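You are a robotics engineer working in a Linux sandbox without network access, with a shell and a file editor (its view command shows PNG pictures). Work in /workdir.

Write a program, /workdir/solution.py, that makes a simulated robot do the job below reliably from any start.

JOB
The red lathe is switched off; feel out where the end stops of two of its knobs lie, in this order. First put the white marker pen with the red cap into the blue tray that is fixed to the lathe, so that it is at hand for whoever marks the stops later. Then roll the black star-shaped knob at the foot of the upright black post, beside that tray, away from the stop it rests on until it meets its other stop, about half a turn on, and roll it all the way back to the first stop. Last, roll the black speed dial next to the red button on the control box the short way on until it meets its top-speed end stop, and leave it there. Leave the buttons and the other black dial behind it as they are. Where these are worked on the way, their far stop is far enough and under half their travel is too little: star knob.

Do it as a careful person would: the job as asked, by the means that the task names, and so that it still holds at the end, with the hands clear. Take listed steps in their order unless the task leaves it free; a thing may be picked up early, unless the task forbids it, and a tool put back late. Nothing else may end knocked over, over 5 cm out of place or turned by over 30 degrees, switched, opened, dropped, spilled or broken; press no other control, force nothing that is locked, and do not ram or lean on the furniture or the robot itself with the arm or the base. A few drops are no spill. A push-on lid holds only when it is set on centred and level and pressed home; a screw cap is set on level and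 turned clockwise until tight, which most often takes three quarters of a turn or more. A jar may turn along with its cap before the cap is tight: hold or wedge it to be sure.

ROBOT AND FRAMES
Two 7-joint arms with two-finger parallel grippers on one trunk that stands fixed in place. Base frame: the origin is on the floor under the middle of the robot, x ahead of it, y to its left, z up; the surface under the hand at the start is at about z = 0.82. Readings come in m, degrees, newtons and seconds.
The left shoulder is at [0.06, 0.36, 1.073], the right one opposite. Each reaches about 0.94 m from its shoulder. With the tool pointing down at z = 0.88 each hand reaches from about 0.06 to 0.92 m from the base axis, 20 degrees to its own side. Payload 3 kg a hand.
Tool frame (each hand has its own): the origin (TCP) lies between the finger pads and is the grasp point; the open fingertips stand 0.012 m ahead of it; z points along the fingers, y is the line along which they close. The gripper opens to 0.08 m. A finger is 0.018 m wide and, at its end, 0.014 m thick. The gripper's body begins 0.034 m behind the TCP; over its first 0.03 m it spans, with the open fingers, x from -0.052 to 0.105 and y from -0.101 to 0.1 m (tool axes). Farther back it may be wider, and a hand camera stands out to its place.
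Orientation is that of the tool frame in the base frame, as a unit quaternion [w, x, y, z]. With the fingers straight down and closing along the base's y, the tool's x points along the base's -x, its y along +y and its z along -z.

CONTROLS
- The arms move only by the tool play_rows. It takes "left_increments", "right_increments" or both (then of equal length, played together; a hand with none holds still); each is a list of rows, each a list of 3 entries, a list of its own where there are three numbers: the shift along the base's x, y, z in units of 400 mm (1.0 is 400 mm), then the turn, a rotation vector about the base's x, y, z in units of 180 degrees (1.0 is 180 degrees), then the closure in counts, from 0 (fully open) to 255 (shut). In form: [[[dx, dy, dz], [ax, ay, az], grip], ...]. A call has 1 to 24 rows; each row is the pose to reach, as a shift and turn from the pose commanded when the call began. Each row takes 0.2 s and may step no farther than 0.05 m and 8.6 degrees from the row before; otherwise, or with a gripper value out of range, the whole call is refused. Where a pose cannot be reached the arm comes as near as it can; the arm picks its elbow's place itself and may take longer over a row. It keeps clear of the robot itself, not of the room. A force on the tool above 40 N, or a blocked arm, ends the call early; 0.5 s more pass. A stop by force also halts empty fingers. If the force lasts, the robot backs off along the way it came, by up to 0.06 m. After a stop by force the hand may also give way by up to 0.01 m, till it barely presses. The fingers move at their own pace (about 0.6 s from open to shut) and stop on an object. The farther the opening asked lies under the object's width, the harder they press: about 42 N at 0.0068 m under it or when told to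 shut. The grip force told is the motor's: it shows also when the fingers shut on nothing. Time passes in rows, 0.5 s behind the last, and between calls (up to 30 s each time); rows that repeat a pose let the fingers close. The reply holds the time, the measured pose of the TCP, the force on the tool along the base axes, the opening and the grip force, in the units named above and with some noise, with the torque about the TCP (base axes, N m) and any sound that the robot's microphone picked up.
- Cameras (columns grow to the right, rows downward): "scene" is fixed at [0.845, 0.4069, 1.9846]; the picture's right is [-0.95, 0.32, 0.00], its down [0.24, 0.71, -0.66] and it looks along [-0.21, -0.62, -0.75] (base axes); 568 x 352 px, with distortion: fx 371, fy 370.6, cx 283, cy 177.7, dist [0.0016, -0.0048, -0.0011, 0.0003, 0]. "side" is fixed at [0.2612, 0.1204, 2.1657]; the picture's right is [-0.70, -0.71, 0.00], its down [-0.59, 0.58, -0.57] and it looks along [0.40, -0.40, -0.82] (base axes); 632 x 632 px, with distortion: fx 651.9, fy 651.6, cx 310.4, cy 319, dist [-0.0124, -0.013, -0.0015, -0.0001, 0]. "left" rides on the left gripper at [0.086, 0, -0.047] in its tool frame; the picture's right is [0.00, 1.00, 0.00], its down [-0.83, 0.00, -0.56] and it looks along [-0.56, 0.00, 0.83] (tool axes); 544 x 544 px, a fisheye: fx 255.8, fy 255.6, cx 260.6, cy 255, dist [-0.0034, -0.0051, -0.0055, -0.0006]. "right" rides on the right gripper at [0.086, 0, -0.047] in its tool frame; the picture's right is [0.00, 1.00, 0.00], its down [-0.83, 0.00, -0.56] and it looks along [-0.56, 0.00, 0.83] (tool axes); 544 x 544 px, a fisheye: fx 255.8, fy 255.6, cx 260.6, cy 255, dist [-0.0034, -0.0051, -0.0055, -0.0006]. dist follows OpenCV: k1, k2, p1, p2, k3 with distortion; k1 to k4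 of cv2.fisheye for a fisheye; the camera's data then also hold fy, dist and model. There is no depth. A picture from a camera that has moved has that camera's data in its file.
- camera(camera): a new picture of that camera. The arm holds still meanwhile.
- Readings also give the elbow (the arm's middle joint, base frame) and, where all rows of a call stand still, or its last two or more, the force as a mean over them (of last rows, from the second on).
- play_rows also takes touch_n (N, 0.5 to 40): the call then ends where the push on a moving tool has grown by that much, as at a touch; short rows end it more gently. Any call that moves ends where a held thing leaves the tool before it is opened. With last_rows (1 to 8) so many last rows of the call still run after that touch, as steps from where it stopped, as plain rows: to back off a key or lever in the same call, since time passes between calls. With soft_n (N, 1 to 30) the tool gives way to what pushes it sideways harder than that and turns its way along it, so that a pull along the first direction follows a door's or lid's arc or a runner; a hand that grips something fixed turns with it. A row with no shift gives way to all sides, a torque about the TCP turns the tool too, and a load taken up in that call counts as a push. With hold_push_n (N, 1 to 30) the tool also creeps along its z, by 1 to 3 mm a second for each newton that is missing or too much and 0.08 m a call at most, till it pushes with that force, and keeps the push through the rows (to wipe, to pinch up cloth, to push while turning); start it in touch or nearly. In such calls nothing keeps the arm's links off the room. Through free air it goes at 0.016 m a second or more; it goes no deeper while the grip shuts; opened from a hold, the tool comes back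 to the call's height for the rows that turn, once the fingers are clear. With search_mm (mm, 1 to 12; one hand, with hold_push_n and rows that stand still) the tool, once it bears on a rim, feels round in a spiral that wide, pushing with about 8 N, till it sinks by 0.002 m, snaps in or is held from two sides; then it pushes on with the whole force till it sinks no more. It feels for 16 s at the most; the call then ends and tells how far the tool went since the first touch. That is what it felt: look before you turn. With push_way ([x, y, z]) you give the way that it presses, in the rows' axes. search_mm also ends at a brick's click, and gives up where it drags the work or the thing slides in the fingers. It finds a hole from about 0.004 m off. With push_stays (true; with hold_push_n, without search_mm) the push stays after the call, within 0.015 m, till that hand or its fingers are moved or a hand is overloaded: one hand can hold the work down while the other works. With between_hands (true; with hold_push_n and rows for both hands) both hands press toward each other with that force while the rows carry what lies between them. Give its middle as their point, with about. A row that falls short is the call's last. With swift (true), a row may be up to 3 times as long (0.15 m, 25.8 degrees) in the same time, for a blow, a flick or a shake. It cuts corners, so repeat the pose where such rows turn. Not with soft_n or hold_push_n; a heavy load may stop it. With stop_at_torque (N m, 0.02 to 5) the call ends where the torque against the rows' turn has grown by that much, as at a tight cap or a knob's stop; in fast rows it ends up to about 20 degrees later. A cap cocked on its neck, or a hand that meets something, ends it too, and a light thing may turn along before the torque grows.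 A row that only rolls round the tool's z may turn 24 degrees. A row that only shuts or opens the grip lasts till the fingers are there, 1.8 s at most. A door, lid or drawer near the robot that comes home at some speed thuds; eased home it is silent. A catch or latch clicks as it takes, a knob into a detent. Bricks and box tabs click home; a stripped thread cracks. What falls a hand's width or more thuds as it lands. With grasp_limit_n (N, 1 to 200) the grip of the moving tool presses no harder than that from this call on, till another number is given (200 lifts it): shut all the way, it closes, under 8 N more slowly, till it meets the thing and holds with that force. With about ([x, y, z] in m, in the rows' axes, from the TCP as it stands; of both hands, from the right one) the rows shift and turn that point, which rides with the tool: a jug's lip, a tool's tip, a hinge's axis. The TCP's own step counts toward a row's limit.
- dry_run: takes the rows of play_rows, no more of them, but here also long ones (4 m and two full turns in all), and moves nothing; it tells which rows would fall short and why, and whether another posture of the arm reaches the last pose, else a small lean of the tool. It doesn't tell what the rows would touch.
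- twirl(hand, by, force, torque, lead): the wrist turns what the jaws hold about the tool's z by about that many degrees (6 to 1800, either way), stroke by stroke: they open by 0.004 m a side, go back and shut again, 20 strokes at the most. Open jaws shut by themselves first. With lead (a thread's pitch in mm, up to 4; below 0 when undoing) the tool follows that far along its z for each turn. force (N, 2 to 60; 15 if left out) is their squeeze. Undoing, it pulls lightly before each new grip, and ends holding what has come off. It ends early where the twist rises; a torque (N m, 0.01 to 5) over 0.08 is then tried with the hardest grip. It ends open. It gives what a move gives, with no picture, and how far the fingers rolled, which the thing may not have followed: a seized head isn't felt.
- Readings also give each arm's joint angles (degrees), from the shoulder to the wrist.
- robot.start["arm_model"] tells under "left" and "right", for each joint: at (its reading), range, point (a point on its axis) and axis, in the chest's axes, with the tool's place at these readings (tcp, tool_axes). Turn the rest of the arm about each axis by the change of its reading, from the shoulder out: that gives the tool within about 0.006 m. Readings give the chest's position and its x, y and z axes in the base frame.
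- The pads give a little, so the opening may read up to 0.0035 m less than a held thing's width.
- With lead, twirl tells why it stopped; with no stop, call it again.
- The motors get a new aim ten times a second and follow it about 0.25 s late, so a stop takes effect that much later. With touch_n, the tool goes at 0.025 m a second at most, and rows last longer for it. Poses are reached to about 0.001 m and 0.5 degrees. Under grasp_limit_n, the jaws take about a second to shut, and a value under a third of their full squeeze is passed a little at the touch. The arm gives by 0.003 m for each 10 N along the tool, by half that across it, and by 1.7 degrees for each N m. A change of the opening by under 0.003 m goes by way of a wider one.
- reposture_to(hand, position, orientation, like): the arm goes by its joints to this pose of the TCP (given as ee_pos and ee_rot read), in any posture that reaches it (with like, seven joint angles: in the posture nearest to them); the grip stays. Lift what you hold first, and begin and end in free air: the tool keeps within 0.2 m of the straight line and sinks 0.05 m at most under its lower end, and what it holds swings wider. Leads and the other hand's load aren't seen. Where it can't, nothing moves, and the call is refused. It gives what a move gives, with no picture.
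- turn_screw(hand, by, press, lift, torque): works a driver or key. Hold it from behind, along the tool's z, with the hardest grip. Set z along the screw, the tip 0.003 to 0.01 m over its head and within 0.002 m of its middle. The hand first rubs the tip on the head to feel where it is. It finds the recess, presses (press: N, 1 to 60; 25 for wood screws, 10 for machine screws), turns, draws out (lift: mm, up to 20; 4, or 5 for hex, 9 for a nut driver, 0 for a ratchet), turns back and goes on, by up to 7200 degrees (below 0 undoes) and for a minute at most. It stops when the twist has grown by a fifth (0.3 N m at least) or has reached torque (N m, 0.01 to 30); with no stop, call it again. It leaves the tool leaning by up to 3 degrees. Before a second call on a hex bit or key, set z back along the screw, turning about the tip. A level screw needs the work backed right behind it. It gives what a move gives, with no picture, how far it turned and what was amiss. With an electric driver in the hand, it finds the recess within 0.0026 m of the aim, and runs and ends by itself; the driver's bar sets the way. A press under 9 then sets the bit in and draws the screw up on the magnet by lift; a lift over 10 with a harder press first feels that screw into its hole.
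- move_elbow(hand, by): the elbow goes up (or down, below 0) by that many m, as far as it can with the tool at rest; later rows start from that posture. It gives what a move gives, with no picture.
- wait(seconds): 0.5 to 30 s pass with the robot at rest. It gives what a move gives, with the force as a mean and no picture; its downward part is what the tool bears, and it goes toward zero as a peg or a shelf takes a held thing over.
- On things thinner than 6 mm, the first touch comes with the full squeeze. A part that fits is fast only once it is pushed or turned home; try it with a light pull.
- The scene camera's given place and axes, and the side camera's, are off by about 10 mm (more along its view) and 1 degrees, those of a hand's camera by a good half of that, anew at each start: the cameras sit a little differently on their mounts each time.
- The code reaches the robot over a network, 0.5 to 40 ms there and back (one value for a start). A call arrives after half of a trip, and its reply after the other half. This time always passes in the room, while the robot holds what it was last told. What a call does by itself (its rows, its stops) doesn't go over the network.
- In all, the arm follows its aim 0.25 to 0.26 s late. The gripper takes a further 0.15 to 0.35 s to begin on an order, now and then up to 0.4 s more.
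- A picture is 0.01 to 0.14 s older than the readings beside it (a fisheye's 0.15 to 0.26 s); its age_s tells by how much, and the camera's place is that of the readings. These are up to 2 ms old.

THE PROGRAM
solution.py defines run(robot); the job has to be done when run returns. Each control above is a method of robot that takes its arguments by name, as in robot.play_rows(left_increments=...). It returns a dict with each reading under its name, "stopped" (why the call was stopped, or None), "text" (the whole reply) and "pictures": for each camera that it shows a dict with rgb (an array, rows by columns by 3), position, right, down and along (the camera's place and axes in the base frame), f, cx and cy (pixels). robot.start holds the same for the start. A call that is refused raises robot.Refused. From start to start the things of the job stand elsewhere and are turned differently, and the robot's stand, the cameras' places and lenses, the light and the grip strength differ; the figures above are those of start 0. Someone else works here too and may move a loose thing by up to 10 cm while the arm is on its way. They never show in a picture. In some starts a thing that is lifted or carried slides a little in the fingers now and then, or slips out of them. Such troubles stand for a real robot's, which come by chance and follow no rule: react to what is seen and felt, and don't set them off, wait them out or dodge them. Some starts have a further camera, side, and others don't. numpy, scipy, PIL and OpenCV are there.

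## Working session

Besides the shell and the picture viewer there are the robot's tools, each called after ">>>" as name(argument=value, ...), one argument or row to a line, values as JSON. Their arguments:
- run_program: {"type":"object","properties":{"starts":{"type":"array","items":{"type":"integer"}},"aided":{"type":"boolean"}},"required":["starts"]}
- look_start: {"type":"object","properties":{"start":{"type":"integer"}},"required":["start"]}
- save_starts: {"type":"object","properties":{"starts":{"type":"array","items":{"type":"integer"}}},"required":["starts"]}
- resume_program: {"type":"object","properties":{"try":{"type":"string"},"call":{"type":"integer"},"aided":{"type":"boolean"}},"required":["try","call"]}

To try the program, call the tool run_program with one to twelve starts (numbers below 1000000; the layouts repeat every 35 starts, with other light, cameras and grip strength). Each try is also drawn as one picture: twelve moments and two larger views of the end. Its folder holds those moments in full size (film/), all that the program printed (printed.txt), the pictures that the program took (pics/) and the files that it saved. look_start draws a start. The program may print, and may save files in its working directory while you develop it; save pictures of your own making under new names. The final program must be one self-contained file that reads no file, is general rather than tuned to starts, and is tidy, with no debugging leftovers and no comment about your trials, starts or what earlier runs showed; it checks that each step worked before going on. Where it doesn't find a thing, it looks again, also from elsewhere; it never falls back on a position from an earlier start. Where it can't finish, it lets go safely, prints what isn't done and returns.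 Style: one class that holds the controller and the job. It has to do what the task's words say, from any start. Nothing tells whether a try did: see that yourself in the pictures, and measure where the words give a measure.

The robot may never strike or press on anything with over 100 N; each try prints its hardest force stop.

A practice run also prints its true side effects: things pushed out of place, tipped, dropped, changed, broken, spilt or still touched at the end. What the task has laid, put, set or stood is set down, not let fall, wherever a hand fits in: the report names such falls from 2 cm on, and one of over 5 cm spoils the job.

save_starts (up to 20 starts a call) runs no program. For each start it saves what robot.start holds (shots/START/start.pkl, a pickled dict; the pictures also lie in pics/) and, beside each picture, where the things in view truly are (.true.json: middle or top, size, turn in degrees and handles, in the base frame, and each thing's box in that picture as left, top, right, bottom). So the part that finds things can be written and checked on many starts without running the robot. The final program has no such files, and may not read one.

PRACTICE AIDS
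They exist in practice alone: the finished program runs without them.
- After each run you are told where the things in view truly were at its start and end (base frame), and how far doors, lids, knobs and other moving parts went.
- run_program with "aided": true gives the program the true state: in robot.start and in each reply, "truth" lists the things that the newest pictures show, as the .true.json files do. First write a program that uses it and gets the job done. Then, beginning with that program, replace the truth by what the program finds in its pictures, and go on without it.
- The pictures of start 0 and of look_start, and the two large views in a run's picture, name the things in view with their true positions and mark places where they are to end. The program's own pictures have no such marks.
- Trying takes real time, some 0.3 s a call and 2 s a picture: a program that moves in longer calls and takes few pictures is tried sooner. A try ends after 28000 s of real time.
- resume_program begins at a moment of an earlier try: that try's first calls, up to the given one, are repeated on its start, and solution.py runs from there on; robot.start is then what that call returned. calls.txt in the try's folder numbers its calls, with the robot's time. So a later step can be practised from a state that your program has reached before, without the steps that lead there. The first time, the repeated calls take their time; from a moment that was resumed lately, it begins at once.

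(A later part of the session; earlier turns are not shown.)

```bash
cd /workdir; cat src/3_job.py; cat src/dev_tail.py; cat build.sh
```

```text
    # ------------------------------------------------------------------ the lathe

    def lathe_aim(self, heading, pitch, roll):
        return aim(self.yaw + heading, pitch, roll)

    def inspect(self, origin, stations):
        """Views from stations (offset from the origin, aim) that are given in the lathe's axes."""
        views = []
        for offset, angles in stations:
            self.travel(origin + spin(Z, self.yaw) @ offset, self.lathe_aim(*angles))
            views.append(self.look())
        return views

    def fit_tray(self, views, guesses, spread):
        pose, merit = self.fit(lambda poses, gap: self.tray_score(views, poses, gap), guesses, spread)
        self.tray, self.yaw = pose[:3], pose[3]
        return merit

    def spot_tray(self, view):
        places = self.spots(view, "blue", 0.3, BENCH_Z + TRAY_OVER_BENCH + TRAY_DEPTH, 0.012) - Z * TRAY_DEPTH
        guesses = self.grid(places, np.arange(-30, 31, 10), [0])
        return len(places) > 0 and self.fit_tray([view], guesses, [0.008, 0.008, 0, 4, 0]) > 0.3

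    def find_lathe(self):
        """Finds the tray from afar, then calibrates the camera on it and measures it from near by."""
        self.park_left_arm()
        view = self.view_of(self.robot.start["pictures"]["right"])
        for heading in (0, 25, -20, None):
            if self.spot_tray(view):
                views = self.inspect(self.tray, TRAY_STATIONS)
                self.calibrate(views)
                guess = np.array([[*self.tray, self.yaw, 0]])
                if self.fit_tray(views, guess, [0.012, 0.012, 0.012, 3, 0.001]) > 0.6:
                    self.bench_z = self.tray[2] - TRAY_OVER_BENCH
                    return
            if heading is not None:
                self.travel(np.array([0.55, -0.2, 1.35]), aim(heading, 85, 0))
                view = self.look()
        raise self.Trouble("the blue tray isn't to be seen")

    # ------------------------------------------------------------------ the pen

    def see_pen(self, view, centre, reach):
        """The pen's middle and direction if this view shows it near the centre, else None."""
        found = []
        for floor_z, around, radius in ((self.bench_z, centre, reach), (self.tray[2], self.tray, 0.09)):
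            if np.linalg.norm((around - centre)[:2]) < reach + radius:
                middle, way, merit = self.search_pen(view, floor_z, around, radius)
                found.append((merit + 0.08, middle, way))
                middle, way, merit = self.search_pen(view, floor_z, middle, 0.04, loose=True)
                found.append((merit, middle, way))
        merit, middle, way = max(found, key=lambda entry: entry[0])
        return (middle, way) if merit > 0.55 else None

    def find_pen(self):
        centre = np.array([0.45, -0.15, self.bench_z])
        for offset, angles in BENCH_STATIONS:
            self.travel(centre + offset, aim(*angles))
            pen = self.see_pen(self.look(), centre, 0.5)
            if pen:
                return pen
        pen = self.see_pen(self.inspect(self.tray, TRAY_STATIONS[-1:])[0], self.tray, 0.3)
        if pen:
            return pen
        raise self.Trouble("the pen isn't to be seen")

    def lies_in_tray(self, middle, way):
        ends = (middle + np.outer([-1, 1], way) * PEN_HALF - self.tray) @ spin(Z, self.yaw)
        return bool(np.all(np.abs(ends[:, :2]) < TRAY_HALF) and np.all(np.abs(ends[:, 2] - 0.012) < 0.018))

    def holds_pen(self):
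        return self.closure == 255 and abs(self.opening() - 2 * PEN_RADIUS) < 0.005

    @staticmethod
    def grasp_pose(middle, heading, lean):
        """The pose across a lying pen that keeps the fingertips just off what it lies on."""
        tips = FINGERTIP * np.cos(np.radians(lean)) + FINGER_HALF_WIDTH * np.sin(np.radians(abs(lean)))
        return middle + Z * (tips + 0.0025 - PEN_RADIUS), aim(heading, 90 + lean, 0)

    def pick_pen(self, middle, way):
        """Comes down on the pen, looking again on the way; returns whether it is then held."""
        for _ in range(4):
            options = [(heading_of(way) + turn, lean) for turn in (0, 180) for lean in (0, 10, 20)]
            heading, lean = min(options, key=lambda option: option[1] * 0.1
                                + self.best_posture(*self.grasp_pose(middle, *option))[1])
            self.travel(middle + Z * 0.10 + level(heading) * 0.04, aim(heading, 90 + lean, 0))
            self.open_to(0.04)
            for tolerance, clearance in ((0.03, 0.035), (0.006, 0.0)):
                pen = self.see_pen(self.look(), middle, 0.15)
                if pen is None:
                    self.line(self.pos + Z * 0.06)
                    return False
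                moved, turned = np.linalg.norm(pen[0] - middle), wrap(heading_of(pen[1]) - heading, 180)
                (middle, way), heading = pen, heading + turned
                if moved > tolerance or abs(turned) * np.pi / 180 * PEN_HALF > tolerance:
                    self.line(np.append(self.pos[:2], middle[2] + 0.10))
                    break
                pos, rot = self.grasp_pose(middle, heading, lean)
                if clearance:
                    self.line(pos + Z * clearance, rot)
                    continue
                if not self.line(pos, rot, step=0.01, touch_n=5):
                    self.line(self.pos + Z * 0.002)
                self.pen_rest = middle, heading
                self.grip(30)
                self.line(self.pos + Z * 0.06)
                return self.holds_pen()
        return False

    def pose_to_lay(self, place, heading, tilt):
        """The pose that has the held pen level at a place, judged from how it sits in the fingers.

        The hand tilts about the pen by the given angle. Also tells whether the hold is a good one.
        """
        middle, way, merit = self.pen_in_hand(self.look())
        if merit < 0.35 or not self.holds_pen():
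            raise self.Trouble("the pen isn't in the fingers")
        slant = wrap(np.degrees(np.arctan2(way[2], way[0])), 180)
        rot = spin(level(heading), tilt) @ aim(heading, 90 + np.clip(slant, -10, 25), 0)
        return place - rot @ middle, rot, -12 < slant < 27 and abs(middle @ way) < 0.028

    def lay_pen(self, pos, rot):
        """Lowers the pen until it rests, lets go and lifts the hand."""
        self.line(np.append(pos[:2], max(self.pos[2], pos[2] + 0.03)), rot)
        self.line(pos + Z * 0.03)
        self.line(pos - Z * 0.004, step=0.004, touch_n=3)
        if self.pos[2] > pos[2] + 0.006:
            self.grip(4)
            self.line(pos, step=0.004, touch_n=5)
        self.open_to(0.028)
        self.line(self.pos + Z * 0.09)

    def carry_pen(self):
        """Takes the held pen to the tray and lays it across; returns whether that went through."""
        heading = self.yaw + TRAY_DIAGONAL + 180
        place = self.tray + Z * PEN_CAP_RADIUS
        pos, rot, good = self.pose_to_lay(place, heading, 12)
        if good:
            self.travel(self.on_lathe(TRAY_APPROACH), rot)
            self.travel(pos + Z * 0.05, rot)
            pos, rot, good = self.pose_to_lay(place, heading, 12)
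            if good:
                self.lay_pen(pos, rot)
                return True
        self.put_pen_back()
        return False

    def put_pen_back(self):
        """Lays the held pen down where it was picked up."""
        place, heading = self.pen_rest
        if self.pos[2] > place[2] + 0.12:
            self.travel(self.on_lathe(TRAY_APPROACH), self.rot)
        self.travel(place + Z * 0.10, aim(heading, 90, 0))
        self.lay_pen(*self.pose_to_lay(place, heading, 0)[:2])

    def stow_pen(self):
        pen = None
        for _ in range(6):
            pen = pen or self.find_pen()
            if self.lies_in_tray(*pen):
                return
            try:
                laid = self.pick_pen(*pen) and self.carry_pen()
            except self.Trouble:
                if self.holds_pen():
                    raise
                laid = False
            pen = self.see_pen(self.look(), self.tray, 0.1) if laid else None
            self.open_to(FULL_OPENING)
        raise self.Trouble("the pen wouldn't stay in the fingers")

    # ------------------------------------------------------------------ the star knob

    def knob_aim(self, roll):
        return self.lathe_aim(KNOB_HEADING, 0, roll)

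    def knob_views(self, face, distance, rolls):
        views = []
        for roll in rolls:
            self.line(face - level(self.yaw + KNOB_HEADING) * distance, self.knob_aim(roll), turn=8)
            views.append(self.look())
        return views

    def fit_knob(self, views, face, spread):
        """The middle of the star's face, the angle of a lobe over the level, and the score."""
        pose, merit = self.fit(lambda poses, gap: self.knob_score(views, poses, gap),
                               self.grid(face[None], np.arange(0, 90, 5)), [spread, spread, spread, 5])
        return pose[:3], pose[3], merit

    def find_knob(self):
        expected, views = self.on_lathe(KNOB_FACE), []
        for distance in (0.07, 0.05, 0.09):
            views += self.knob_views(expected, distance, (-270, -335, -200))
            self.calibrate(views[-3:])
            face, lobe, merit = self.fit_knob(views, expected, 0.002)
            if merit > 0.35 and np.linalg.norm(face - expected) < 0.008:
                return face, lobe, views
        raise self.Trouble("the star knob isn't to be seen")

    def grip_knob(self, face, lobe):
        """Takes the star with a pad across each of two pairs of lobes."""
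        axis = level(self.yaw + KNOB_HEADING)
        self.line(face - axis * 0.06, self.knob_aim(-158 - wrap(lobe - 23, 90)), turn=8)
        self.line(face - axis * 0.025)
        if not self.line(face + axis * 0.002, step=0.01, touch_n=6):
            raise self.Trouble("something is in the way of the star knob")
        if abs(self.grip(32) - KNOB_WIDTH) > 0.002:
            raise self.Trouble("the fingers don't sit between the star's lobes")
        self.ease()

    def ease(self):
        """Gives way to the force on the gripped knob; returns the torque about the tool's z."""
        force, torque = self.load()
        if np.linalg.norm(force) > 2.5:
            self.line(self.pos + np.clip(force, -10, 10) * ARM_GIVE)
        return torque @ self.rot[:, 2]

    def rolled_from(self, rot):
        """How far the hand has rolled anticlockwise since it had these axes."""
        return wrap(-heading_of(rot.T @ self.measured()[1][:, 0]) - 90) + 90

    def roll_knob(self, angle, rate, torque):
        """Rolls clockwise by an angle; returns whether no stop was met."""
        free = self.line(rot=self.rot @ spin(Z, angle), turn=rate, stop_at_torque=torque)
        self.ease()
        return free

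    def loosen_knob(self, start):
        """Rolls anticlockwise until the same stop is met twice running; returns the travel."""
        met = None
        for _ in range(20):
            rolled = self.rolled_from(start)
            if rolled > KNOB_TRAVEL + 20:
                break
            if rolled < 15:
                free = self.roll_knob(-20, 2, 1.3)
            elif rolled < KNOB_TRAVEL - 20:
                free = self.roll_knob(-min(50, KNOB_TRAVEL - 12 - rolled), 6, 0.7)
            else:
                free = self.roll_knob(-20, 1, 0.35)
            if not free and met is not None and abs(self.rolled_from(start) - met) < 2:
                return met
            met = None if free else self.rolled_from(start)
        raise self.Trouble("the star knob's far stop wasn't felt")

    def tighten_knob(self, start):
        """Rolls back to the first stop, where the torque soars or the lobes spread the fingers."""
        for _ in range(12):
            rolled = self.rolled_from(start)
            if rolled < 9:
                break
            self.roll_knob(min(50, rolled - 6), 5, 1.2)
        seated = self.opening()
        for _ in range(16):
            free = self.line(rot=self.rot @ spin(Z, 1.2), turn=0.6, stop_at_torque=0.8)
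            torque = np.abs(self.load(2)[1] @ self.rot[:, 2])
            if not free or torque > 1.1 or self.opening() > seated + 0.0014:
                return
        raise self.Trouble("the star knob's first stop wasn't felt")

    def work_knob(self):
        axis = level(self.yaw + KNOB_HEADING)
        face = self.on_lathe(KNOB_FACE)
        above = face - axis * 0.14 + Z * 0.12, self.lathe_aim(KNOB_HEADING, 5, -250)
        self.open_to(0.055)
        self.inspect(face - axis * 0.16, [((0, 0.05, 0.15), (20, 55, -60))])
        self.travel(*above, wrist_over=True)
        self.travel(face - axis * 0.10, self.knob_aim(-270), wrist_over=True)

        face, lobe, views = self.find_knob()
        at_rest = self.fit_knob(views[:1], face, 0.0005)[1]
        self.grip_knob(face, lobe)
        start = self.rot
        travel = self.loosen_knob(start)
        if travel < KNOB_TRAVEL - 25:
            raise self.Trouble(f"the star knob sticks after {travel:.0f} degrees")
        for attempt in range(3):
            self.tighten_knob(start)
            self.open_to(0.055)
            self.line(face - axis * 0.07)
            short = wrap(self.fit_knob(self.knob_views(face, 0.07, [-270]), face, 0.0005)[1] - at_rest, 90)
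            if abs(short) < 3:
                break
            if attempt == 2:
                raise self.Trouble(f"the star knob stands {short:.0f} degrees off its first stop")
            self.grip_knob(face, lobe + short)
        print(f"The star knob's stops lie {travel:.0f} degrees apart; it is back on the first.")

        self.line(face - axis * 0.10)
        self.travel(*above, wrist_over=True)
        self.travel(face - axis * 0.16 + Z * 0.25, self.lathe_aim(0, 42, -60))

    # ------------------------------------------------------------------ the speed dial

    def find_dial(self):
        """The middle of the silver cap that lies next to the red button, and the views of it."""
        expected, views = self.on_lathe(DIAL_TOP), []
        for shift in ([0, 0, 0], [-0.02, 0.03, 0.02], [-0.02, -0.02, 0.04]):
            views += self.inspect(expected + shift, DIAL_STATIONS)
            self.calibrate(views[-len(DIAL_STATIONS):])
            places = expected + self.grid(np.linspace(-0.02, 0.02, 17)[:, None], np.linspace(-0.02, 0.02, 17), [0])
            cap, merit = self.fit(lambda discs, gap: self.disc_score(views, "pale", discs, gap),
                                  self.grid(places, [DIAL_CAP_RADIUS]), [0.004, 0.004, 0.004, 0.0004])
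            button = cap[:3] + self.on_lathe(RED_BUTTON) - expected
            beside_red = np.nanmean([self.sample(view, "red", button[None, None]) for view in views]) > 0.5
            if merit > 0.6 and beside_red:
                return cap[:3], views
        raise self.Trouble("the speed dial isn't to be seen")

    def stroke_dial(self, dial):
        """One clockwise stroke with a new grip; returns the turn if it met the stop, else None."""
        first, last = self.lathe_aim(10, DIAL_PITCH, 0), self.lathe_aim(-10, DIAL_PITCH, 0)
        if not self.line(dial, first, step=0.005, turn=3, touch_n=5):
            raise self.Trouble("something is in the way of the speed dial")
        if abs(self.grip(25) - DIAL_WIDTH) > 0.003:
            raise self.Trouble("the fingers don't hold the speed dial")
        self.load()
        turned = None
        if not self.line(rot=last, turn=1.5, stop_at_torque=0.12):
            turned = heading_of(first[:, 2]) - heading_of(self.rot[:, 2])
            self.grip(10)
            self.line(rot=spin(Z, -2.5) @ self.rot, turn=1)
        self.open_to(DIAL_WIDTH + 0.0075)
        return turned

    def work_dial(self):
        dial, views = self.find_dial()
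        before = self.pointer_angle(views, dial)
        clear = dial + spin(Z, self.yaw) @ [-0.12, 0, 0.12]
        for _ in range(2):
            self.travel(clear, self.lathe_aim(0, DIAL_PITCH, -150))
            self.travel(clear, self.lathe_aim(0, DIAL_PITCH, 0))
            self.travel(dial + spin(Z, self.yaw) @ [-0.03, 0, 0.04], self.lathe_aim(10, DIAL_PITCH, 0))
            self.open_to(DIAL_WIDTH + 0.0075)
            self.line(dial + Z * 0.025)
            for _ in range(6):
                turned = self.stroke_dial(dial + Z * 0.0015)
                if turned is not None and turned < 4:
                    break
            self.line(dial + Z * 0.03)
            self.line(clear)
            self.open_to(FULL_OPENING)
            self.travel(clear, self.lathe_aim(0, DIAL_PITCH, -150))
            after = self.pointer_angle(self.inspect(dial, DIAL_STATIONS), dial)
            if abs(after - DIAL_LAST_MARK) < 8:
                print(f"The speed dial met its top-speed stop after {after - before:.0f} degrees.")
                self.travel(self.on_lathe([-0.2, -0.2, 0.33]), self.lathe_aim(0, 45, -120))
                return
        raise self.Trouble("the speed dial's pointer isn't on the last mark")

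    # ------------------------------------------------------------------ the job

    def let_go(self):
        """Sets down what is held, opens the fingers a little and draws the hand back."""
        try:
            if self.holds_pen():
                self.put_pen_back()
            else:
                self.open_to(min(self.opening() + 0.008, FULL_OPENING))
                self.line(self.pos - self.rot[:, 2] * 0.08)
        except (self.Trouble, self.robot.Refused) as trouble:
            print(f"The hand couldn't be drawn clear: {trouble}")

    def run(self):
        steps = [("finding the lathe", self.find_lathe), ("the pen into the tray", self.stow_pen),
                 ("the star knob there and back", self.work_knob), ("the speed dial to its stop", self.work_dial)]
        for index, (_, step) in enumerate(steps):
            try:
                step()
            except (self.Trouble, self.robot.Refused) as trouble:
                self.let_go()
                print(f"Not done: {', '.join(name for name, _ in steps[index:])} ({trouble}).")
                return
        print("The job is done.")


def run(robot):
    LatheJob(robot).run()


import pickle as _pk, sys as _sys
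np.set_printoptions(suppress=True, precision=4, linewidth=200)
_log = open('log.txt', 'w')
def _p(*a): print(*a, file=_log, flush=True)
class _Spy:
    def __init__(s, r): s.r = r; s.start = r.start; s.Refused = r.Refused; s.n = 0
    def __getattr__(s, name):
        def call(**k):
            who = [f.f_code.co_name for f in (_sys._getframe(i) for i in (2, 3))]
            s.n += 1; l = getattr(s.r, name)(**k)
            T = {t['name']: t for t in l.get('truth', [])}
            if name == 'camera':
                _pk.dump({a: b for a, b in l.items() if a != 'text'}, open(f'snap_{s.n:03d}_right.pkl', 'wb'))
                p = T.get('marker pen'); _p(s.n, 'camera', who, p and (p['centre'], p['yaw'], p['foot_top_z']))
            else:
                _p(s.n, name[:4], who, l['time'], l['right_ee_pos'], 'F', l['right_force'], 'M', l['right_moment'], l['right_opening'], l['right_gripper_force'], 'ey', l['right_elbow'][1],
                   [T[n]['now'] for n in ('star knob', 'speed dial') if n in T], ('STOP ' + l['stopped']) if l['stopped'] else '', l.get('sound', '') or '')
            return l
        return call
def _trace(name):
    f = getattr(LatheJob, name)
    def g(s, *a, **k):
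        try: r = f(s, *a, **k)
        except Exception as e: _p('  #', name, 'RAISED', repr(e)); raise
        _p('  #', name, r[:2] if name == 'find_knob' else r[0] if name == 'find_dial' else (r[0], r[2]) if name == 'pose_to_lay' else (r, s.tray, s.yaw) if name == 'fit_tray' else s.mount if name == 'calibrate' else r); return r
    setattr(LatheJob, name, g)
for _n in 'fit_tray calibrate search_pen see_pen pen_in_hand pick_pen carry_pen pose_to_lay put_pen_back lies_in_tray fit_knob find_knob loosen_knob tighten_knob find_dial stroke_dial pointer_angle'.split(): _trace(_n)
def run(robot):
    LatheJob(_Spy(robot)).run()
cd /workdir; cat src/0_head.py src/1_motion.py src/2_vision.py src/3_job.py > solution.py
[ "$1" = dev ] && cat src/dev_tail.py >> solution.py
python3 -m py_compile solution.py; wc -l solution.py
```

```bash
cd /workdir; grep -n "" runs/013_start2/log.txt | sed -n '/find_knob/,$p' | cut -c1-260
```

```text
103:  # find_knob (array([ 0.8394, -0.2264,  0.9969]), np.float64(23.606180762851455))
104:  # fit_knob (array([ 0.8476, -0.2269,  0.9974]), np.float64(23.689639404303442), np.float32(0.67462206))
105:68 play ['line', 'grip_knob'] 110.7 [0.7883, -0.2553, 0.997] F [0.6, -0.2, 0.2] M [0.02, 0.0, 0.03] 0.0546 0.1 ey -0.3246 [180.0, 235.0]  
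106:69 play ['line', 'grip_knob'] 111.6 [0.8167, -0.2387, 0.9979] F [-0.7, 0.3, 0.3] M [0.03, 0.0, 0.03] 0.0546 0.1 ey -0.3225 [180.0, 235.0]  
107:70 play ['line', 'grip_knob'] 113.2 [0.8418, -0.2246, 0.9965] F [0.1, 0.2, 0.2] M [-0.01, 0.04, 0.0] 0.0546 0.0 ey -0.311 [180.0, 235.0]  
108:71 play ['line', 'grip'] 115.1 [0.8415, -0.2238, 0.9966] F [-1.1, 2.7, 1.3] M [0.04, 0.02, 0.07] 0.0321 21.0 ey -0.311 [180.0, 235.0]  
109:72 wait ['load', 'ease'] 116.2 [0.8415, -0.2238, 0.9966] F [-0.6, 2.2, 0.7] M [0.06, 0.0, 0.09] 0.0321 21.0 ey -0.311 [179.9, 235.0]  
110:73 play ['line', 'ease'] 116.9 [0.8415, -0.2238, 0.9966] F [-1.9, 2.3, 1.1] M [0.08, 0.01, -0.01] 0.0321 20.9 ey -0.311 [179.9, 235.0]  
111:74 play ['line', 'roll_knob'] 121.2 [0.8415, -0.2244, 0.9939] F [1.2, 0.9, -3.6] M [0.73, 0.38, 0.25] 0.0367 21.0 ey -0.3066 [179.1, 235.0]  
112:75 wait ['load', 'ease'] 122.2 [0.8415, -0.2245, 0.994] F [-0.6, 1.0, -7.1] M [0.28, 0.19, 0.18] 0.0368 20.6 ey -0.3066 [178.9, 235.0]  
113:76 play ['line', 'ease'] 123.0 [0.8415, -0.2245, 0.994] F [2.4, -0.8, -6.5] M [0.19, 0.05, -0.12] 0.0367 20.6 ey -0.3058 [178.8, 235.0]  
114:77 play ['line', 'roll_knob'] 125.3 [0.842, -0.2235, 0.9985] F [-1.3, 0.7, 3.2] M [0.09, 0.15, 0.25] 0.0373 20.9 ey -0.2792 [178.1, 235.0]  
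115:78 wait ['load', 'ease'] 126.3 [0.8421, -0.2235, 0.9984] F [0.4, 0.3, 2.2] M [-0.16, -0.19, -0.22] 0.0368 21.1 ey -0.2792 [178.1, 235.0]  
116:79 play ['line', 'ease'] 127.0 [0.8421, -0.2235, 0.9984] F [1.0, 2.6, 2.7] M [-0.05, 0.23, 0.39] 0.0368 21.2 ey -0.2792 [178.1, 235.0]  
117:80 play ['line', 'roll_knob'] 128.8 [0.8413, -0.2238, 0.9982] F [-2.4, 1.6, 0.7] M [0.11, 0.2, -0.07] 0.0331 21.1 ey -0.2642 [177.2, 235.0] STOP stopped in row 7 (right hand): the torque grew by the amount asked; the commanded pose is now the measured one 
118:81 wait ['load', 'ease'] 129.8 [0.8413, -0.2238, 0.9982] F [-1.5, 1.7, 0.1] M [0.12, 0.02, -0.03] 0.0331 20.6 ey -0.2642 [177.1, 235.0]  
119:82 play ['line', 'roll_knob'] 132.9 [0.8422, -0.2247, 0.9983] F [-1.4, -1.5, 0.5] M [0.38, 0.13, -0.05] 0.0376 21.1 ey -0.2312 [175.3, 235.0]  
120:83 wait ['load', 'ease'] 133.9 [0.8422, -0.2247, 0.9983] F [-0.7, -2.9, -0.6] M [0.35, 0.13, -0.02] 0.0376 20.9 ey -0.2312 [175.2, 235.0]  
121:84 play ['line', 'ease'] 134.7 [0.8422, -0.2247, 0.9983] F [-1.1, -2.0, 0.5] M [0.33, -0.02, 0.0] 0.0376 20.8 ey -0.2312 [175.1, 235.0]  
122:85 play ['line', 'roll_knob'] 136.0 [0.8416, -0.2243, 0.9975] F [0.0, -0.6, -1.3] M [0.01, -0.04, 0.1] 0.0363 21.1 ey -0.2185 [174.6, 235.0]  
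123:86 wait ['load', 'ease'] 137.0 [0.8416, -0.2243, 0.9975] F [-0.9, 0.1, -1.0] M [-0.01, -0.01, 0.09] 0.0363 20.6 ey -0.2185 [174.6, 235.0]  
124:87 play ['line', 'roll_knob'] 141.3 [0.8417, -0.2245, 0.9977] F [0.6, -0.4, 0.9] M [0.02, -0.12, -0.09] 0.0317 21.1 ey -0.203 [174.6, 235.0] STOP stopped in row 19 (right hand): the torque grew by the amount asked; the commanded pose is now the measured on
125:88 wait ['load', 'ease'] 142.3 [0.8417, -0.2245, 0.9977] F [0.2, 0.5, 0.2] M [-0.13, 0.15, 0.1] 0.0317 21.0 ey -0.203 [174.6, 235.0]  
126:89 play ['line', 'roll_knob'] 143.2 [0.8417, -0.2245, 0.9976] F [1.2, -1.1, -0.5] M [0.1, -0.04, 0.32] 0.0314 20.8 ey -0.2028 [174.5, 235.0] STOP stopped in row 3 (right hand): the torque grew by the amount asked; the commanded pose is now the measured one
127:90 wait ['load', 'ease'] 144.3 [0.8417, -0.2245, 0.9976] F [1.0, 1.3, 0.4] M [-0.07, 0.05, -0.34] 0.0316 21.2 ey -0.2028 [174.5, 235.0]  
128:  # loosen_knob 184.55572833521137
129:91 play ['line', 'roll_knob'] 147.6 [0.8418, -0.2248, 0.9981] F [-0.3, 0.7, -2.0] M [-0.33, -0.42, 0.01] 0.0375 21.2 ey -0.2429 [177.1, 235.0]  
130:92 wait ['load', 'ease'] 148.6 [0.8418, -0.2248, 0.9981] F [-0.3, -0.1, -0.7] M [-0.14, -0.31, 0.11] 0.0375 20.4 ey -0.2429 [177.2, 235.0]  
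131:93 play ['line', 'roll_knob'] 151.1 [0.8419, -0.2245, 0.998] F [1.3, 1.2, 0.9] M [-0.69, -0.37, -0.12] 0.0335 21.2 ey -0.2729 [177.9, 235.0]  
132:94 wait ['load', 'ease'] 152.2 [0.8419, -0.2245, 0.998] F [1.2, 1.3, 3.0] M [-0.52, 0.04, 0.34] 0.0334 20.8 ey -0.2729 [178.1, 235.0]  
133:95 play ['line', 'ease'] 152.9 [0.8419, -0.2245, 0.998] F [-0.4, -0.1, 3.1] M [-0.44, 0.1, 0.37] 0.0334 20.8 ey -0.2729 [178.2, 235.0]  
134:96 play ['line', 'roll_knob'] 155.4 [0.8422, -0.2244, 0.9974] F [1.6, 1.8, -1.7] M [-0.28, -0.22, -0.27] 0.0379 21.0 ey -0.2995 [179.6, 235.0]  
135:97 wait ['load', 'ease'] 156.4 [0.8422, -0.2244, 0.9974] F [-0.2, -0.2, -3.6] M [-0.17, -0.26, -0.34] 0.0379 21.1 ey -0.2995 [179.7, 235.0]  
136:98 play ['line', 'ease'] 157.2 [0.8421, -0.2244, 0.9975] F [-1.3, -0.1, -3.2] M [0.0, 0.14, 0.39] 0.0379 21.6 ey -0.2995 [179.7, 235.0]  
137:99 play ['line', 'roll_knob'] 159.0 [0.8421, -0.2246, 0.9992] F [-0.7, -0.7, 3.1] M [0.16, 0.02, -0.34] 0.0336 21.4 ey -0.3118 [179.8, 235.0]  
138:100 wait ['load', 'ease'] 160.0 [0.8421, -0.2246, 0.9992] F [-0.4, -1.4, 3.9] M [0.37, 0.29, 0.42] 0.0336 21.3 ey -0.3118 [179.7, 235.0]  
139:101 play ['line', 'ease'] 160.7 [0.8421, -0.2246, 0.9992] F [1.7, -1.7, 1.9] M [0.39, 0.34, 0.39] 0.0336 20.7 ey -0.3116 [179.6, 235.0]  
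140:102 play ['line', 'tighten_knob'] 161.7 [0.8421, -0.2247, 0.9993] F [3.5, -0.9, 0.9] M [0.01, 0.06, 0.07] 0.0332 21.2 ey -0.3099 [179.6, 235.0]  
141:103 wait ['load', 'tighten_knob'] 162.7 [0.8421, -0.2247, 0.9993] F [3.3, -0.2, 3.5] M [0.12, -0.01, -0.08] 0.0332 21.0 ey -0.3099 [179.6, 235.0]  
142:104 wait ['load', 'tighten_knob'] 163.7 [0.842, -0.2247, 0.9992] F [2.1, -1.0, 2.6] M [0.42, 0.28, 0.41] 0.033 21.1 ey -0.3099 [179.5, 235.0]  
143:105 play ['line', 'tighten_knob'] 164.8 [0.842, -0.2247, 0.9991] F [3.2, -1.7, 2.7] M [0.14, 0.1, 0.18] 0.0327 21.0 ey -0.3107 [179.4, 235.0]  
144:106 wait ['load', 'tighten_knob'] 165.8 [0.842, -0.2247, 0.999] F [3.3, -1.4, 2.7] M [0.21, 0.27, 0.3] 0.0327 21.1 ey -0.3142 [179.4, 235.0]  
145:107 wait ['load', 'tighten_knob'] 166.8 [0.842, -0.2247, 0.999] F [2.6, -1.5, 2.7] M [0.15, 0.15, 0.15] 0.0327 21.1 ey -0.3142 [179.3, 235.0]  
146:108 play ['line', 'tighten_knob'] 167.8 [0.8419, -0.2246, 0.9988] F [2.3, -1.4, 2.4] M [0.12, 0.03, -0.18] 0.0323 21.1 ey -0.3116 [179.3, 235.0]  
147:109 wait ['load', 'tighten_knob'] 168.8 [0.8419, -0.2246, 0.9987] F [3.9, -0.6, 2.2] M [0.15, -0.03, -0.3] 0.0322 20.5 ey -0.3116 [179.2, 235.0]  
148:110 wait ['load', 'tighten_knob'] 169.8 [0.8418, -0.2246, 0.9987] F [1.6, -0.3, 2.4] M [0.4, 0.31, 0.32] 0.0322 20.9 ey -0.3116 [179.1, 235.0]  
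149:111 play ['line', 'tighten_knob'] 170.9 [0.842, -0.2248, 0.9985] F [0.9, 0.1, 2.8] M [0.13, 0.0, -0.17] 0.0317 21.1 ey -0.3164 [179.1, 235.0]  
150:112 wait ['load', 'tighten_knob'] 172.0 [0.842, -0.2248, 0.9985] F [-0.8, -0.6, 3.2] M [0.34, 0.21, 0.39] 0.0317 20.9 ey -0.3164 [179.0, 235.0]  
151:113 wait ['load', 'tighten_knob'] 173.0 [0.8421, -0.2248, 0.9984] F [0.6, -1.4, 2.5] M [0.16, 0.03, -0.19] 0.0317 21.3 ey -0.3164 [179.0, 235.0]  
152:114 play ['line', 'tighten_knob'] 174.1 [0.8421, -0.2247, 0.9984] F [-0.4, -0.8, 1.1] M [-0.22, -0.03, 0.13] 0.0316 21.2 ey -0.3164 [178.9, 235.0]  
153:115 wait ['load', 'tighten_knob'] 175.1 [0.8421, -0.2247, 0.9983] F [0.3, -0.4, 1.0] M [-0.23, -0.11, 0.25] 0.0316 20.7 ey -0.3164 [179.0, 235.0]  
154:116 wait ['load', 'tighten_knob'] 176.1 [0.8421, -0.2247, 0.9983] F [0.0, -1.0, 1.1] M [-0.19, 0.01, -0.09] 0.0316 21.0 ey -0.3164 [179.1, 235.0]  
155:117 play ['line', 'tighten_knob'] 177.1 [0.8421, -0.2247, 0.9983] F [-0.1, 0.4, 0.2] M [-0.46, -0.42, 0.06] 0.0316 21.1 ey -0.3161 [179.2, 235.0]  
156:118 wait ['load', 'tighten_knob'] 178.1 [0.8421, -0.2247, 0.9983] F [0.6, -0.9, -0.1] M [-0.47, -0.34, -0.03] 0.0316 21.3 ey -0.3161 [179.3, 235.0]  
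157:119 wait ['load', 'tighten_knob'] 179.1 [0.8421, -0.2247, 0.9983] F [0.3, -0.6, 0.7] M [-0.39, -0.13, 0.04] 0.0316 20.6 ey -0.3161 [179.5, 235.0]  
158:120 play ['line', 'tighten_knob'] 180.0 [0.8421, -0.2248, 0.9985] F [-0.4, 0.6, -2.9] M [-0.53, -0.44, 0.01] 0.0316 20.8 ey -0.3161 [179.6, 235.0]  
159:121 wait ['load', 'tighten_knob'] 181.0 [0.8421, -0.2248, 0.9985] F [-0.2, 0.0, -3.3] M [-0.56, -0.4, -0.06] 0.0316 20.9 ey -0.3161 [179.8, 235.0]  
160:122 wait ['load', 'tighten_knob'] 182.1 [0.8421, -0.2248, 0.9985] F [-0.8, 0.9, -3.8] M [-0.4, -0.27, -0.04] 0.0316 21.0 ey -0.3161 [179.9, 235.0]  
161:123 play ['line', 'tighten_knob'] 183.2 [0.8421, -0.2249, 0.9986] F [0.8, -0.2, -1.5] M [-0.57, -0.34, 0.06] 0.032 21.2 ey -0.3143 [180.0, 235.0]  
162:124 wait ['load', 'tighten_knob'] 184.2 [0.8421, -0.2249, 0.9987] F [0.1, -0.6, -1.2] M [-0.61, -0.22, 0.01] 0.032 21.0 ey -0.3143 [180.0, 235.0]  
163:125 wait ['load', 'tighten_knob'] 185.2 [0.8421, -0.2249, 0.9987] F [0.1, -0.1, 0.2] M [-0.64, -0.25, -0.02] 0.032 20.9 ey -0.3143 [180.0, 235.0]  
164:126 play ['line', 'tighten_knob'] 186.3 [0.8421, -0.2249, 0.9987] F [2.2, -0.8, -0.2] M [-0.61, -0.43, 0.08] 0.0321 20.7 ey -0.3143 [180.0, 235.0]  
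165:127 wait ['load', 'tighten_knob'] 187.4 [0.8421, -0.2249, 0.9987] F [2.9, -0.3, -0.1] M [-0.66, -0.33, 0.03] 0.0321 21.1 ey -0.3143 [180.0, 235.0]  
166:128 wait ['load', 'tighten_knob'] 188.4 [0.8421, -0.2249, 0.9987] F [2.6, -1.8, -0.5] M [-0.63, -0.36, 0.01] 0.0321 20.3 ey -0.3143 [180.0, 235.0]  
167:129 play ['line', 'tighten_knob'] 189.5 [0.8421, -0.2249, 0.9989] F [4.0, -2.4, 0.8] M [-0.63, -0.46, 0.05] 0.0327 21.5 ey -0.3167 [180.0, 235.0]  
168:130 wait ['load', 'tighten_knob'] 190.5 [0.8421, -0.2249, 0.9989] F [4.1, -1.8, -0.1] M [-0.61, -0.38, 0.03] 0.0327 20.9 ey -0.3167 [180.0, 235.0]  
169:131 wait ['load', 'tighten_knob'] 191.5 [0.8421, -0.2249, 0.9989] F [3.4, -2.8, 0.8] M [-0.67, -0.36, 0.05] 0.0327 20.9 ey -0.3167 [180.0, 235.0]  
170:132 play ['line', 'tighten_knob'] 192.7 [0.8421, -0.225, 0.9989] F [4.3, -3.0, -0.3] M [-0.69, -0.39, 0.01] 0.0331 20.7 ey -0.3187 [180.0, 235.0]  
171:133 wait ['load', 'tighten_knob'] 193.7 [0.8421, -0.225, 0.9989] F [4.2, -3.2, 0.3] M [-0.59, -0.49, 0.08] 0.0331 20.7 ey -0.3187 [180.0, 235.0]  
172:134 wait ['load', 'tighten_knob'] 194.7 [0.8421, -0.225, 0.9989] F [4.4, -3.2, 0.1] M [-0.7, -0.37, 0.02] 0.0331 21.1 ey -0.3187 [180.0, 235.0]  
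173:135 play ['line', 'tighten_knob'] 195.6 [0.8422, -0.2252, 0.9992] F [0.8, -2.4, 0.5] M [-0.65, -0.27, 0.04] 0.0333 21.0 ey -0.3187 [180.0, 235.0]  
174:136 wait ['load', 'tighten_knob'] 196.6 [0.8422, -0.2252, 0.9992] F [2.3, -3.0, 0.2] M [-0.63, -0.35, 0.07] 0.0333 20.9 ey -0.3187 [180.0, 235.0]  
175:137 wait ['load', 'tighten_knob'] 197.7 [0.8422, -0.2252, 0.9992] F [1.9, -2.0, -0.1] M [-0.65, -0.26, 0.06] 0.0333 21.0 ey -0.3187 [180.0, 235.0]  
176:138 play ['line', 'tighten_knob'] 198.6 [0.8422, -0.2253, 0.9994] F [0.1, -2.3, 1.6] M [-0.61, -0.38, 0.05] 0.0337 21.3 ey -0.3198 [180.0, 235.0]  
177:139 wait ['load', 'tighten_knob'] 199.6 [0.8422, -0.2253, 0.9994] F [1.7, -3.2, 1.5] M [-0.61, -0.37, 0.05] 0.0337 21.0 ey -0.3198 [180.0, 235.0]  
178:140 wait ['load', 'tighten_knob'] 200.6 [0.8422, -0.2253, 0.9994] F [1.2, -2.9, 1.7] M [-0.62, -0.29, 0.05] 0.0338 21.0 ey -0.3198 [180.0, 235.0]  
179:141 play ['line', 'tighten_knob'] 201.7 [0.8423, -0.2254, 0.9999] F [1.1, -1.8, 3.3] M [-0.62, -0.39, 0.02] 0.034 21.2 ey -0.3178 [180.0, 235.0]  
180:142 wait ['load', 'tighten_knob'] 202.8 [0.8423, -0.2254, 0.9999] F [0.8, -3.0, 3.5] M [-0.65, -0.34, -0.03] 0.034 21.2 ey -0.3178 [180.0, 235.0]  
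181:143 wait ['load', 'tighten_knob'] 203.8 [0.8423, -0.2254, 0.9999] F [0.5, -2.5, 3.6] M [-0.6, -0.22, -0.04] 0.034 21.0 ey -0.3178 [180.0, 235.0]  
182:144 play ['line', 'tighten_knob'] 204.7 [0.8423, -0.2255, 1.0001] F [0.1, -4.4, 2.4] M [-0.58, -0.4, 0.16] 0.0343 20.7 ey -0.3178 [180.0, 235.0]  
183:145 wait ['load', 'tighten_knob'] 205.7 [0.8424, -0.2255, 1.0001] F [0.5, -4.0, 2.1] M [-0.51, -0.4, 0.16] 0.0343 20.9 ey -0.3178 [180.0, 235.0]  
184:146 wait ['load', 'tighten_knob'] 206.8 [0.8424, -0.2255, 1.0001] F [-0.1, -4.2, 1.5] M [-0.58, -0.43, 0.08] 0.0343 21.5 ey -0.3178 [180.0, 235.0]  
185:147 play ['line', 'tighten_knob'] 207.7 [0.8424, -0.2256, 1.0002] F [1.0, -4.5, 3.7] M [-0.59, -0.36, 0.02] 0.0349 20.5 ey -0.3192 [180.0, 235.0]  
186:148 wait ['load', 'tighten_knob'] 208.7 [0.8424, -0.2256, 1.0002] F [0.8, -3.5, 3.1] M [-0.61, -0.31, 0.01] 0.0349 21.7 ey -0.3192 [180.0, 235.0]  
187:149 wait ['load', 'tighten_knob'] 209.7 [0.8424, -0.2256, 1.0002] F [1.1, -3.7, 4.1] M [-0.67, -0.25, 0.07] 0.0349 20.8 ey -0.3192 [180.0, 235.0]  
188:  # tighten_knob RAISED Trouble("the star knob's first stop wasn't felt")
189:150 play ['line', 'open_to'] 211.8 [0.8424, -0.2256, 1.0002] F [0.0, -0.4, 0.0] M [0.03, -0.02, 0.0] 0.0429 0.0 ey -0.3192 [180.0, 235.0]  
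190:151 play ['line', 'let_go'] 213.2 [0.7721, -0.2636, 0.9976] F [0.6, 0.2, 0.5] M [-0.02, 0.02, -0.02] 0.0429 0.1 ey -0.3403 [180.0, 235.0]  
```

```bash
cd /workdir; ls runs/011_start9 runs/010_start1 runs/012_start26; cat src/dev_knob.py; for r in runs/010_* runs/011_* runs/013_*; do echo $r; ls $r | tr '\n' ' ' | cut -c1-200; echo; done
```

```text
runs/010_start1:
calls.txt
film
film.png
pics
printed.txt
snap_c0_right.pkl
snap_d0_right.pkl
snap_d1_right.pkl
snap_d2_right.pkl
snap_d3_right.pkl
snap_g0_right.pkl
snap_h00_right.pkl
snap_k0_right.pkl
snap_k1_right.pkl
snap_k2_right.pkl
snap_k3_right.pkl
snap_n0_right.pkl
snap_r2_right.pkl
snap_r_right.pkl
snap_s0_right.pkl
snap_s1_right.pkl
snap_s2_right.pkl
snap_s3_right.pkl
snap_s4_right.pkl
snap_s5_right.pkl
snap_s6_right.pkl
snap_s7_right.pkl
solution.py
x.npy

runs/011_start9:
calls.txt
film
film.png
pics
printed.txt
snap_c0_right.pkl
snap_d0_right.pkl
snap_d1_right.pkl
snap_d2_right.pkl
snap_d3_right.pkl
snap_g0_right.pkl
snap_h00_right.pkl
snap_k0_right.pkl
snap_k1_right.pkl
snap_k2_right.pkl
snap_k3_right.pkl
snap_n0_right.pkl
snap_r2_right.pkl
snap_r_right.pkl
snap_s0_right.pkl
snap_s1_right.pkl
snap_s2_right.pkl
snap_s3_right.pkl
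snap_s4_right.pkl
snap_s5_right.pkl
snap_s6_right.pkl
snap_s7_right.pkl
solution.py
x.npy

runs/012_start26:
calls.txt
film
film.png
printed.txt
solution.py
    def run(s):
        A=level(30.); R0=s.rot; s.closure=80
        def ang():
            M=R0.T@s.measured()[1]; return wrap(np.degrees(np.arctan2(M[1,0],M[0,0]))+90)-90
        def now(): return [t['now'] for t in s.reading.get('truth',[]) if t['name']=='star knob']
        def turn(to,rate,tq):
            ok=s.line(rot=R0@spin(Z,to),turn=rate,stop_at_torque=tq); st=s.reading['stopped']
            print(f"({to}:{ang():.1f} {now()} {np.dot(s.reading['right_moment'],A):.2f} {s.opening()} {'' if ok else st[22:50]})",end=' ')
        P=s.pos.copy()
        for force in (200,200,200,34,34,34,28,28,28,28,22,22):
            s.open_to(0.045); s.line(P+s.rng.normal(0,0.0005,3),R0); s.grip(force); print('\nforce',force,s.reading['right_gripper_force'],end=' ')
            turn(-10,2,1.4); turn(-40,6,1.4); turn(-12,6,1.4); turn(0.5,2,1.4)
        s.open_to(0.055); s.line(P-0.07*A)
def run(robot):
    robot.start.setdefault('arm_model',{'right':MODEL}); robot.start.setdefault('chest position',[0,0,1.073])
    LatheJob(robot).run()
runs/010_start1
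calls.txt film film.png pics printed.txt snap_c0_right.pkl snap_d0_right.pkl snap_d1_right.pkl snap_d2_right.pkl snap_d3_right.pkl snap_g0_right.pkl snap_h00_right.pkl snap_k0_right.pkl snap_k1_right.

runs/010_start12
calls.txt film film.png pics printed.txt snap_c0_right.pkl snap_d0_right.pkl snap_d1_right.pkl snap_d2_right.pkl snap_d3_right.pkl snap_g0_right.pkl snap_h00_right.pkl snap_k0_right.pkl snap_k1_right.

runs/010_start3
calls.txt film film.png pics printed.txt snap_c0_right.pkl snap_d0_right.pkl snap_d1_right.pkl snap_d2_right.pkl snap_d3_right.pkl snap_g0_right.pkl snap_h00_right.pkl snap_k0_right.pkl snap_k1_right.

runs/010_start5
calls.txt film film.png pics printed.txt snap_c0_right.pkl snap_d0_right.pkl snap_d1_right.pkl snap_d2_right.pkl snap_d3_right.pkl snap_g0_right.pkl snap_h00_right.pkl snap_k0_right.pkl snap_k1_right.

runs/011_start13
calls.txt film film.png pics printed.txt snap_c1_right.pkl snap_d0_right.pkl snap_d1_right.pkl snap_d2_right.pkl snap_d3_right.pkl snap_g0_right.pkl snap_g1_right.pkl snap_h00_right.pkl snap_h10_right

runs/011_start20
calls.txt film film.png pics printed.txt snap_c0_right.pkl snap_d0_right.pkl snap_d1_right.pkl snap_d2_right.pkl snap_d3_right.pkl snap_g0_right.pkl snap_h00_right.pkl snap_k0_right.pkl snap_k1_right.

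runs/011_start26
calls.txt film film.png pics printed.txt snap_c0_right.pkl snap_d0_right.pkl snap_d1_right.pkl snap_d2_right.pkl snap_d3_right.pkl snap_g0_right.pkl snap_h00_right.pkl snap_k0_right.pkl snap_k1_right.

runs/011_start28
calls.txt film film.png pics printed.txt snap_c0_right.pkl snap_d0_right.pkl snap_d1_right.pkl snap_d2_right.pkl snap_d3_right.pkl snap_g0_right.pkl snap_h00_right.pkl snap_k0_right.pkl snap_k1_right.

runs/011_start33
calls.txt film film.png pics printed.txt snap_c0_right.pkl snap_d0_right.pkl snap_d1_right.pkl snap_d2_right.pkl snap_d3_right.pkl snap_g0_right.pkl snap_h00_right.pkl snap_k0_right.pkl snap_k1_right.

runs/011_start9
calls.txt film film.png pics printed.txt snap_c0_right.pkl snap_d0_right.pkl snap_d1_right.pkl snap_d2_right.pkl snap_d3_right.pkl snap_g0_right.pkl snap_h00_right.pkl snap_k0_right.pkl snap_k1_right.

runs/013_start13
calls.txt film film.png log.txt pics printed.txt snap_005_right.pkl snap_008_right.pkl snap_011_right.pkl snap_015_right.pkl snap_018_right.pkl snap_021_right.pkl snap_025_right.pkl snap_028_right.pkl

runs/013_start2
calls.txt film film.png log.txt pics printed.txt snap_004_right.pkl snap_007_right.pkl snap_010_right.pkl snap_013_right.pkl snap_016_right.pkl snap_020_right.pkl snap_024_right.pkl snap_027_right.pkl
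```

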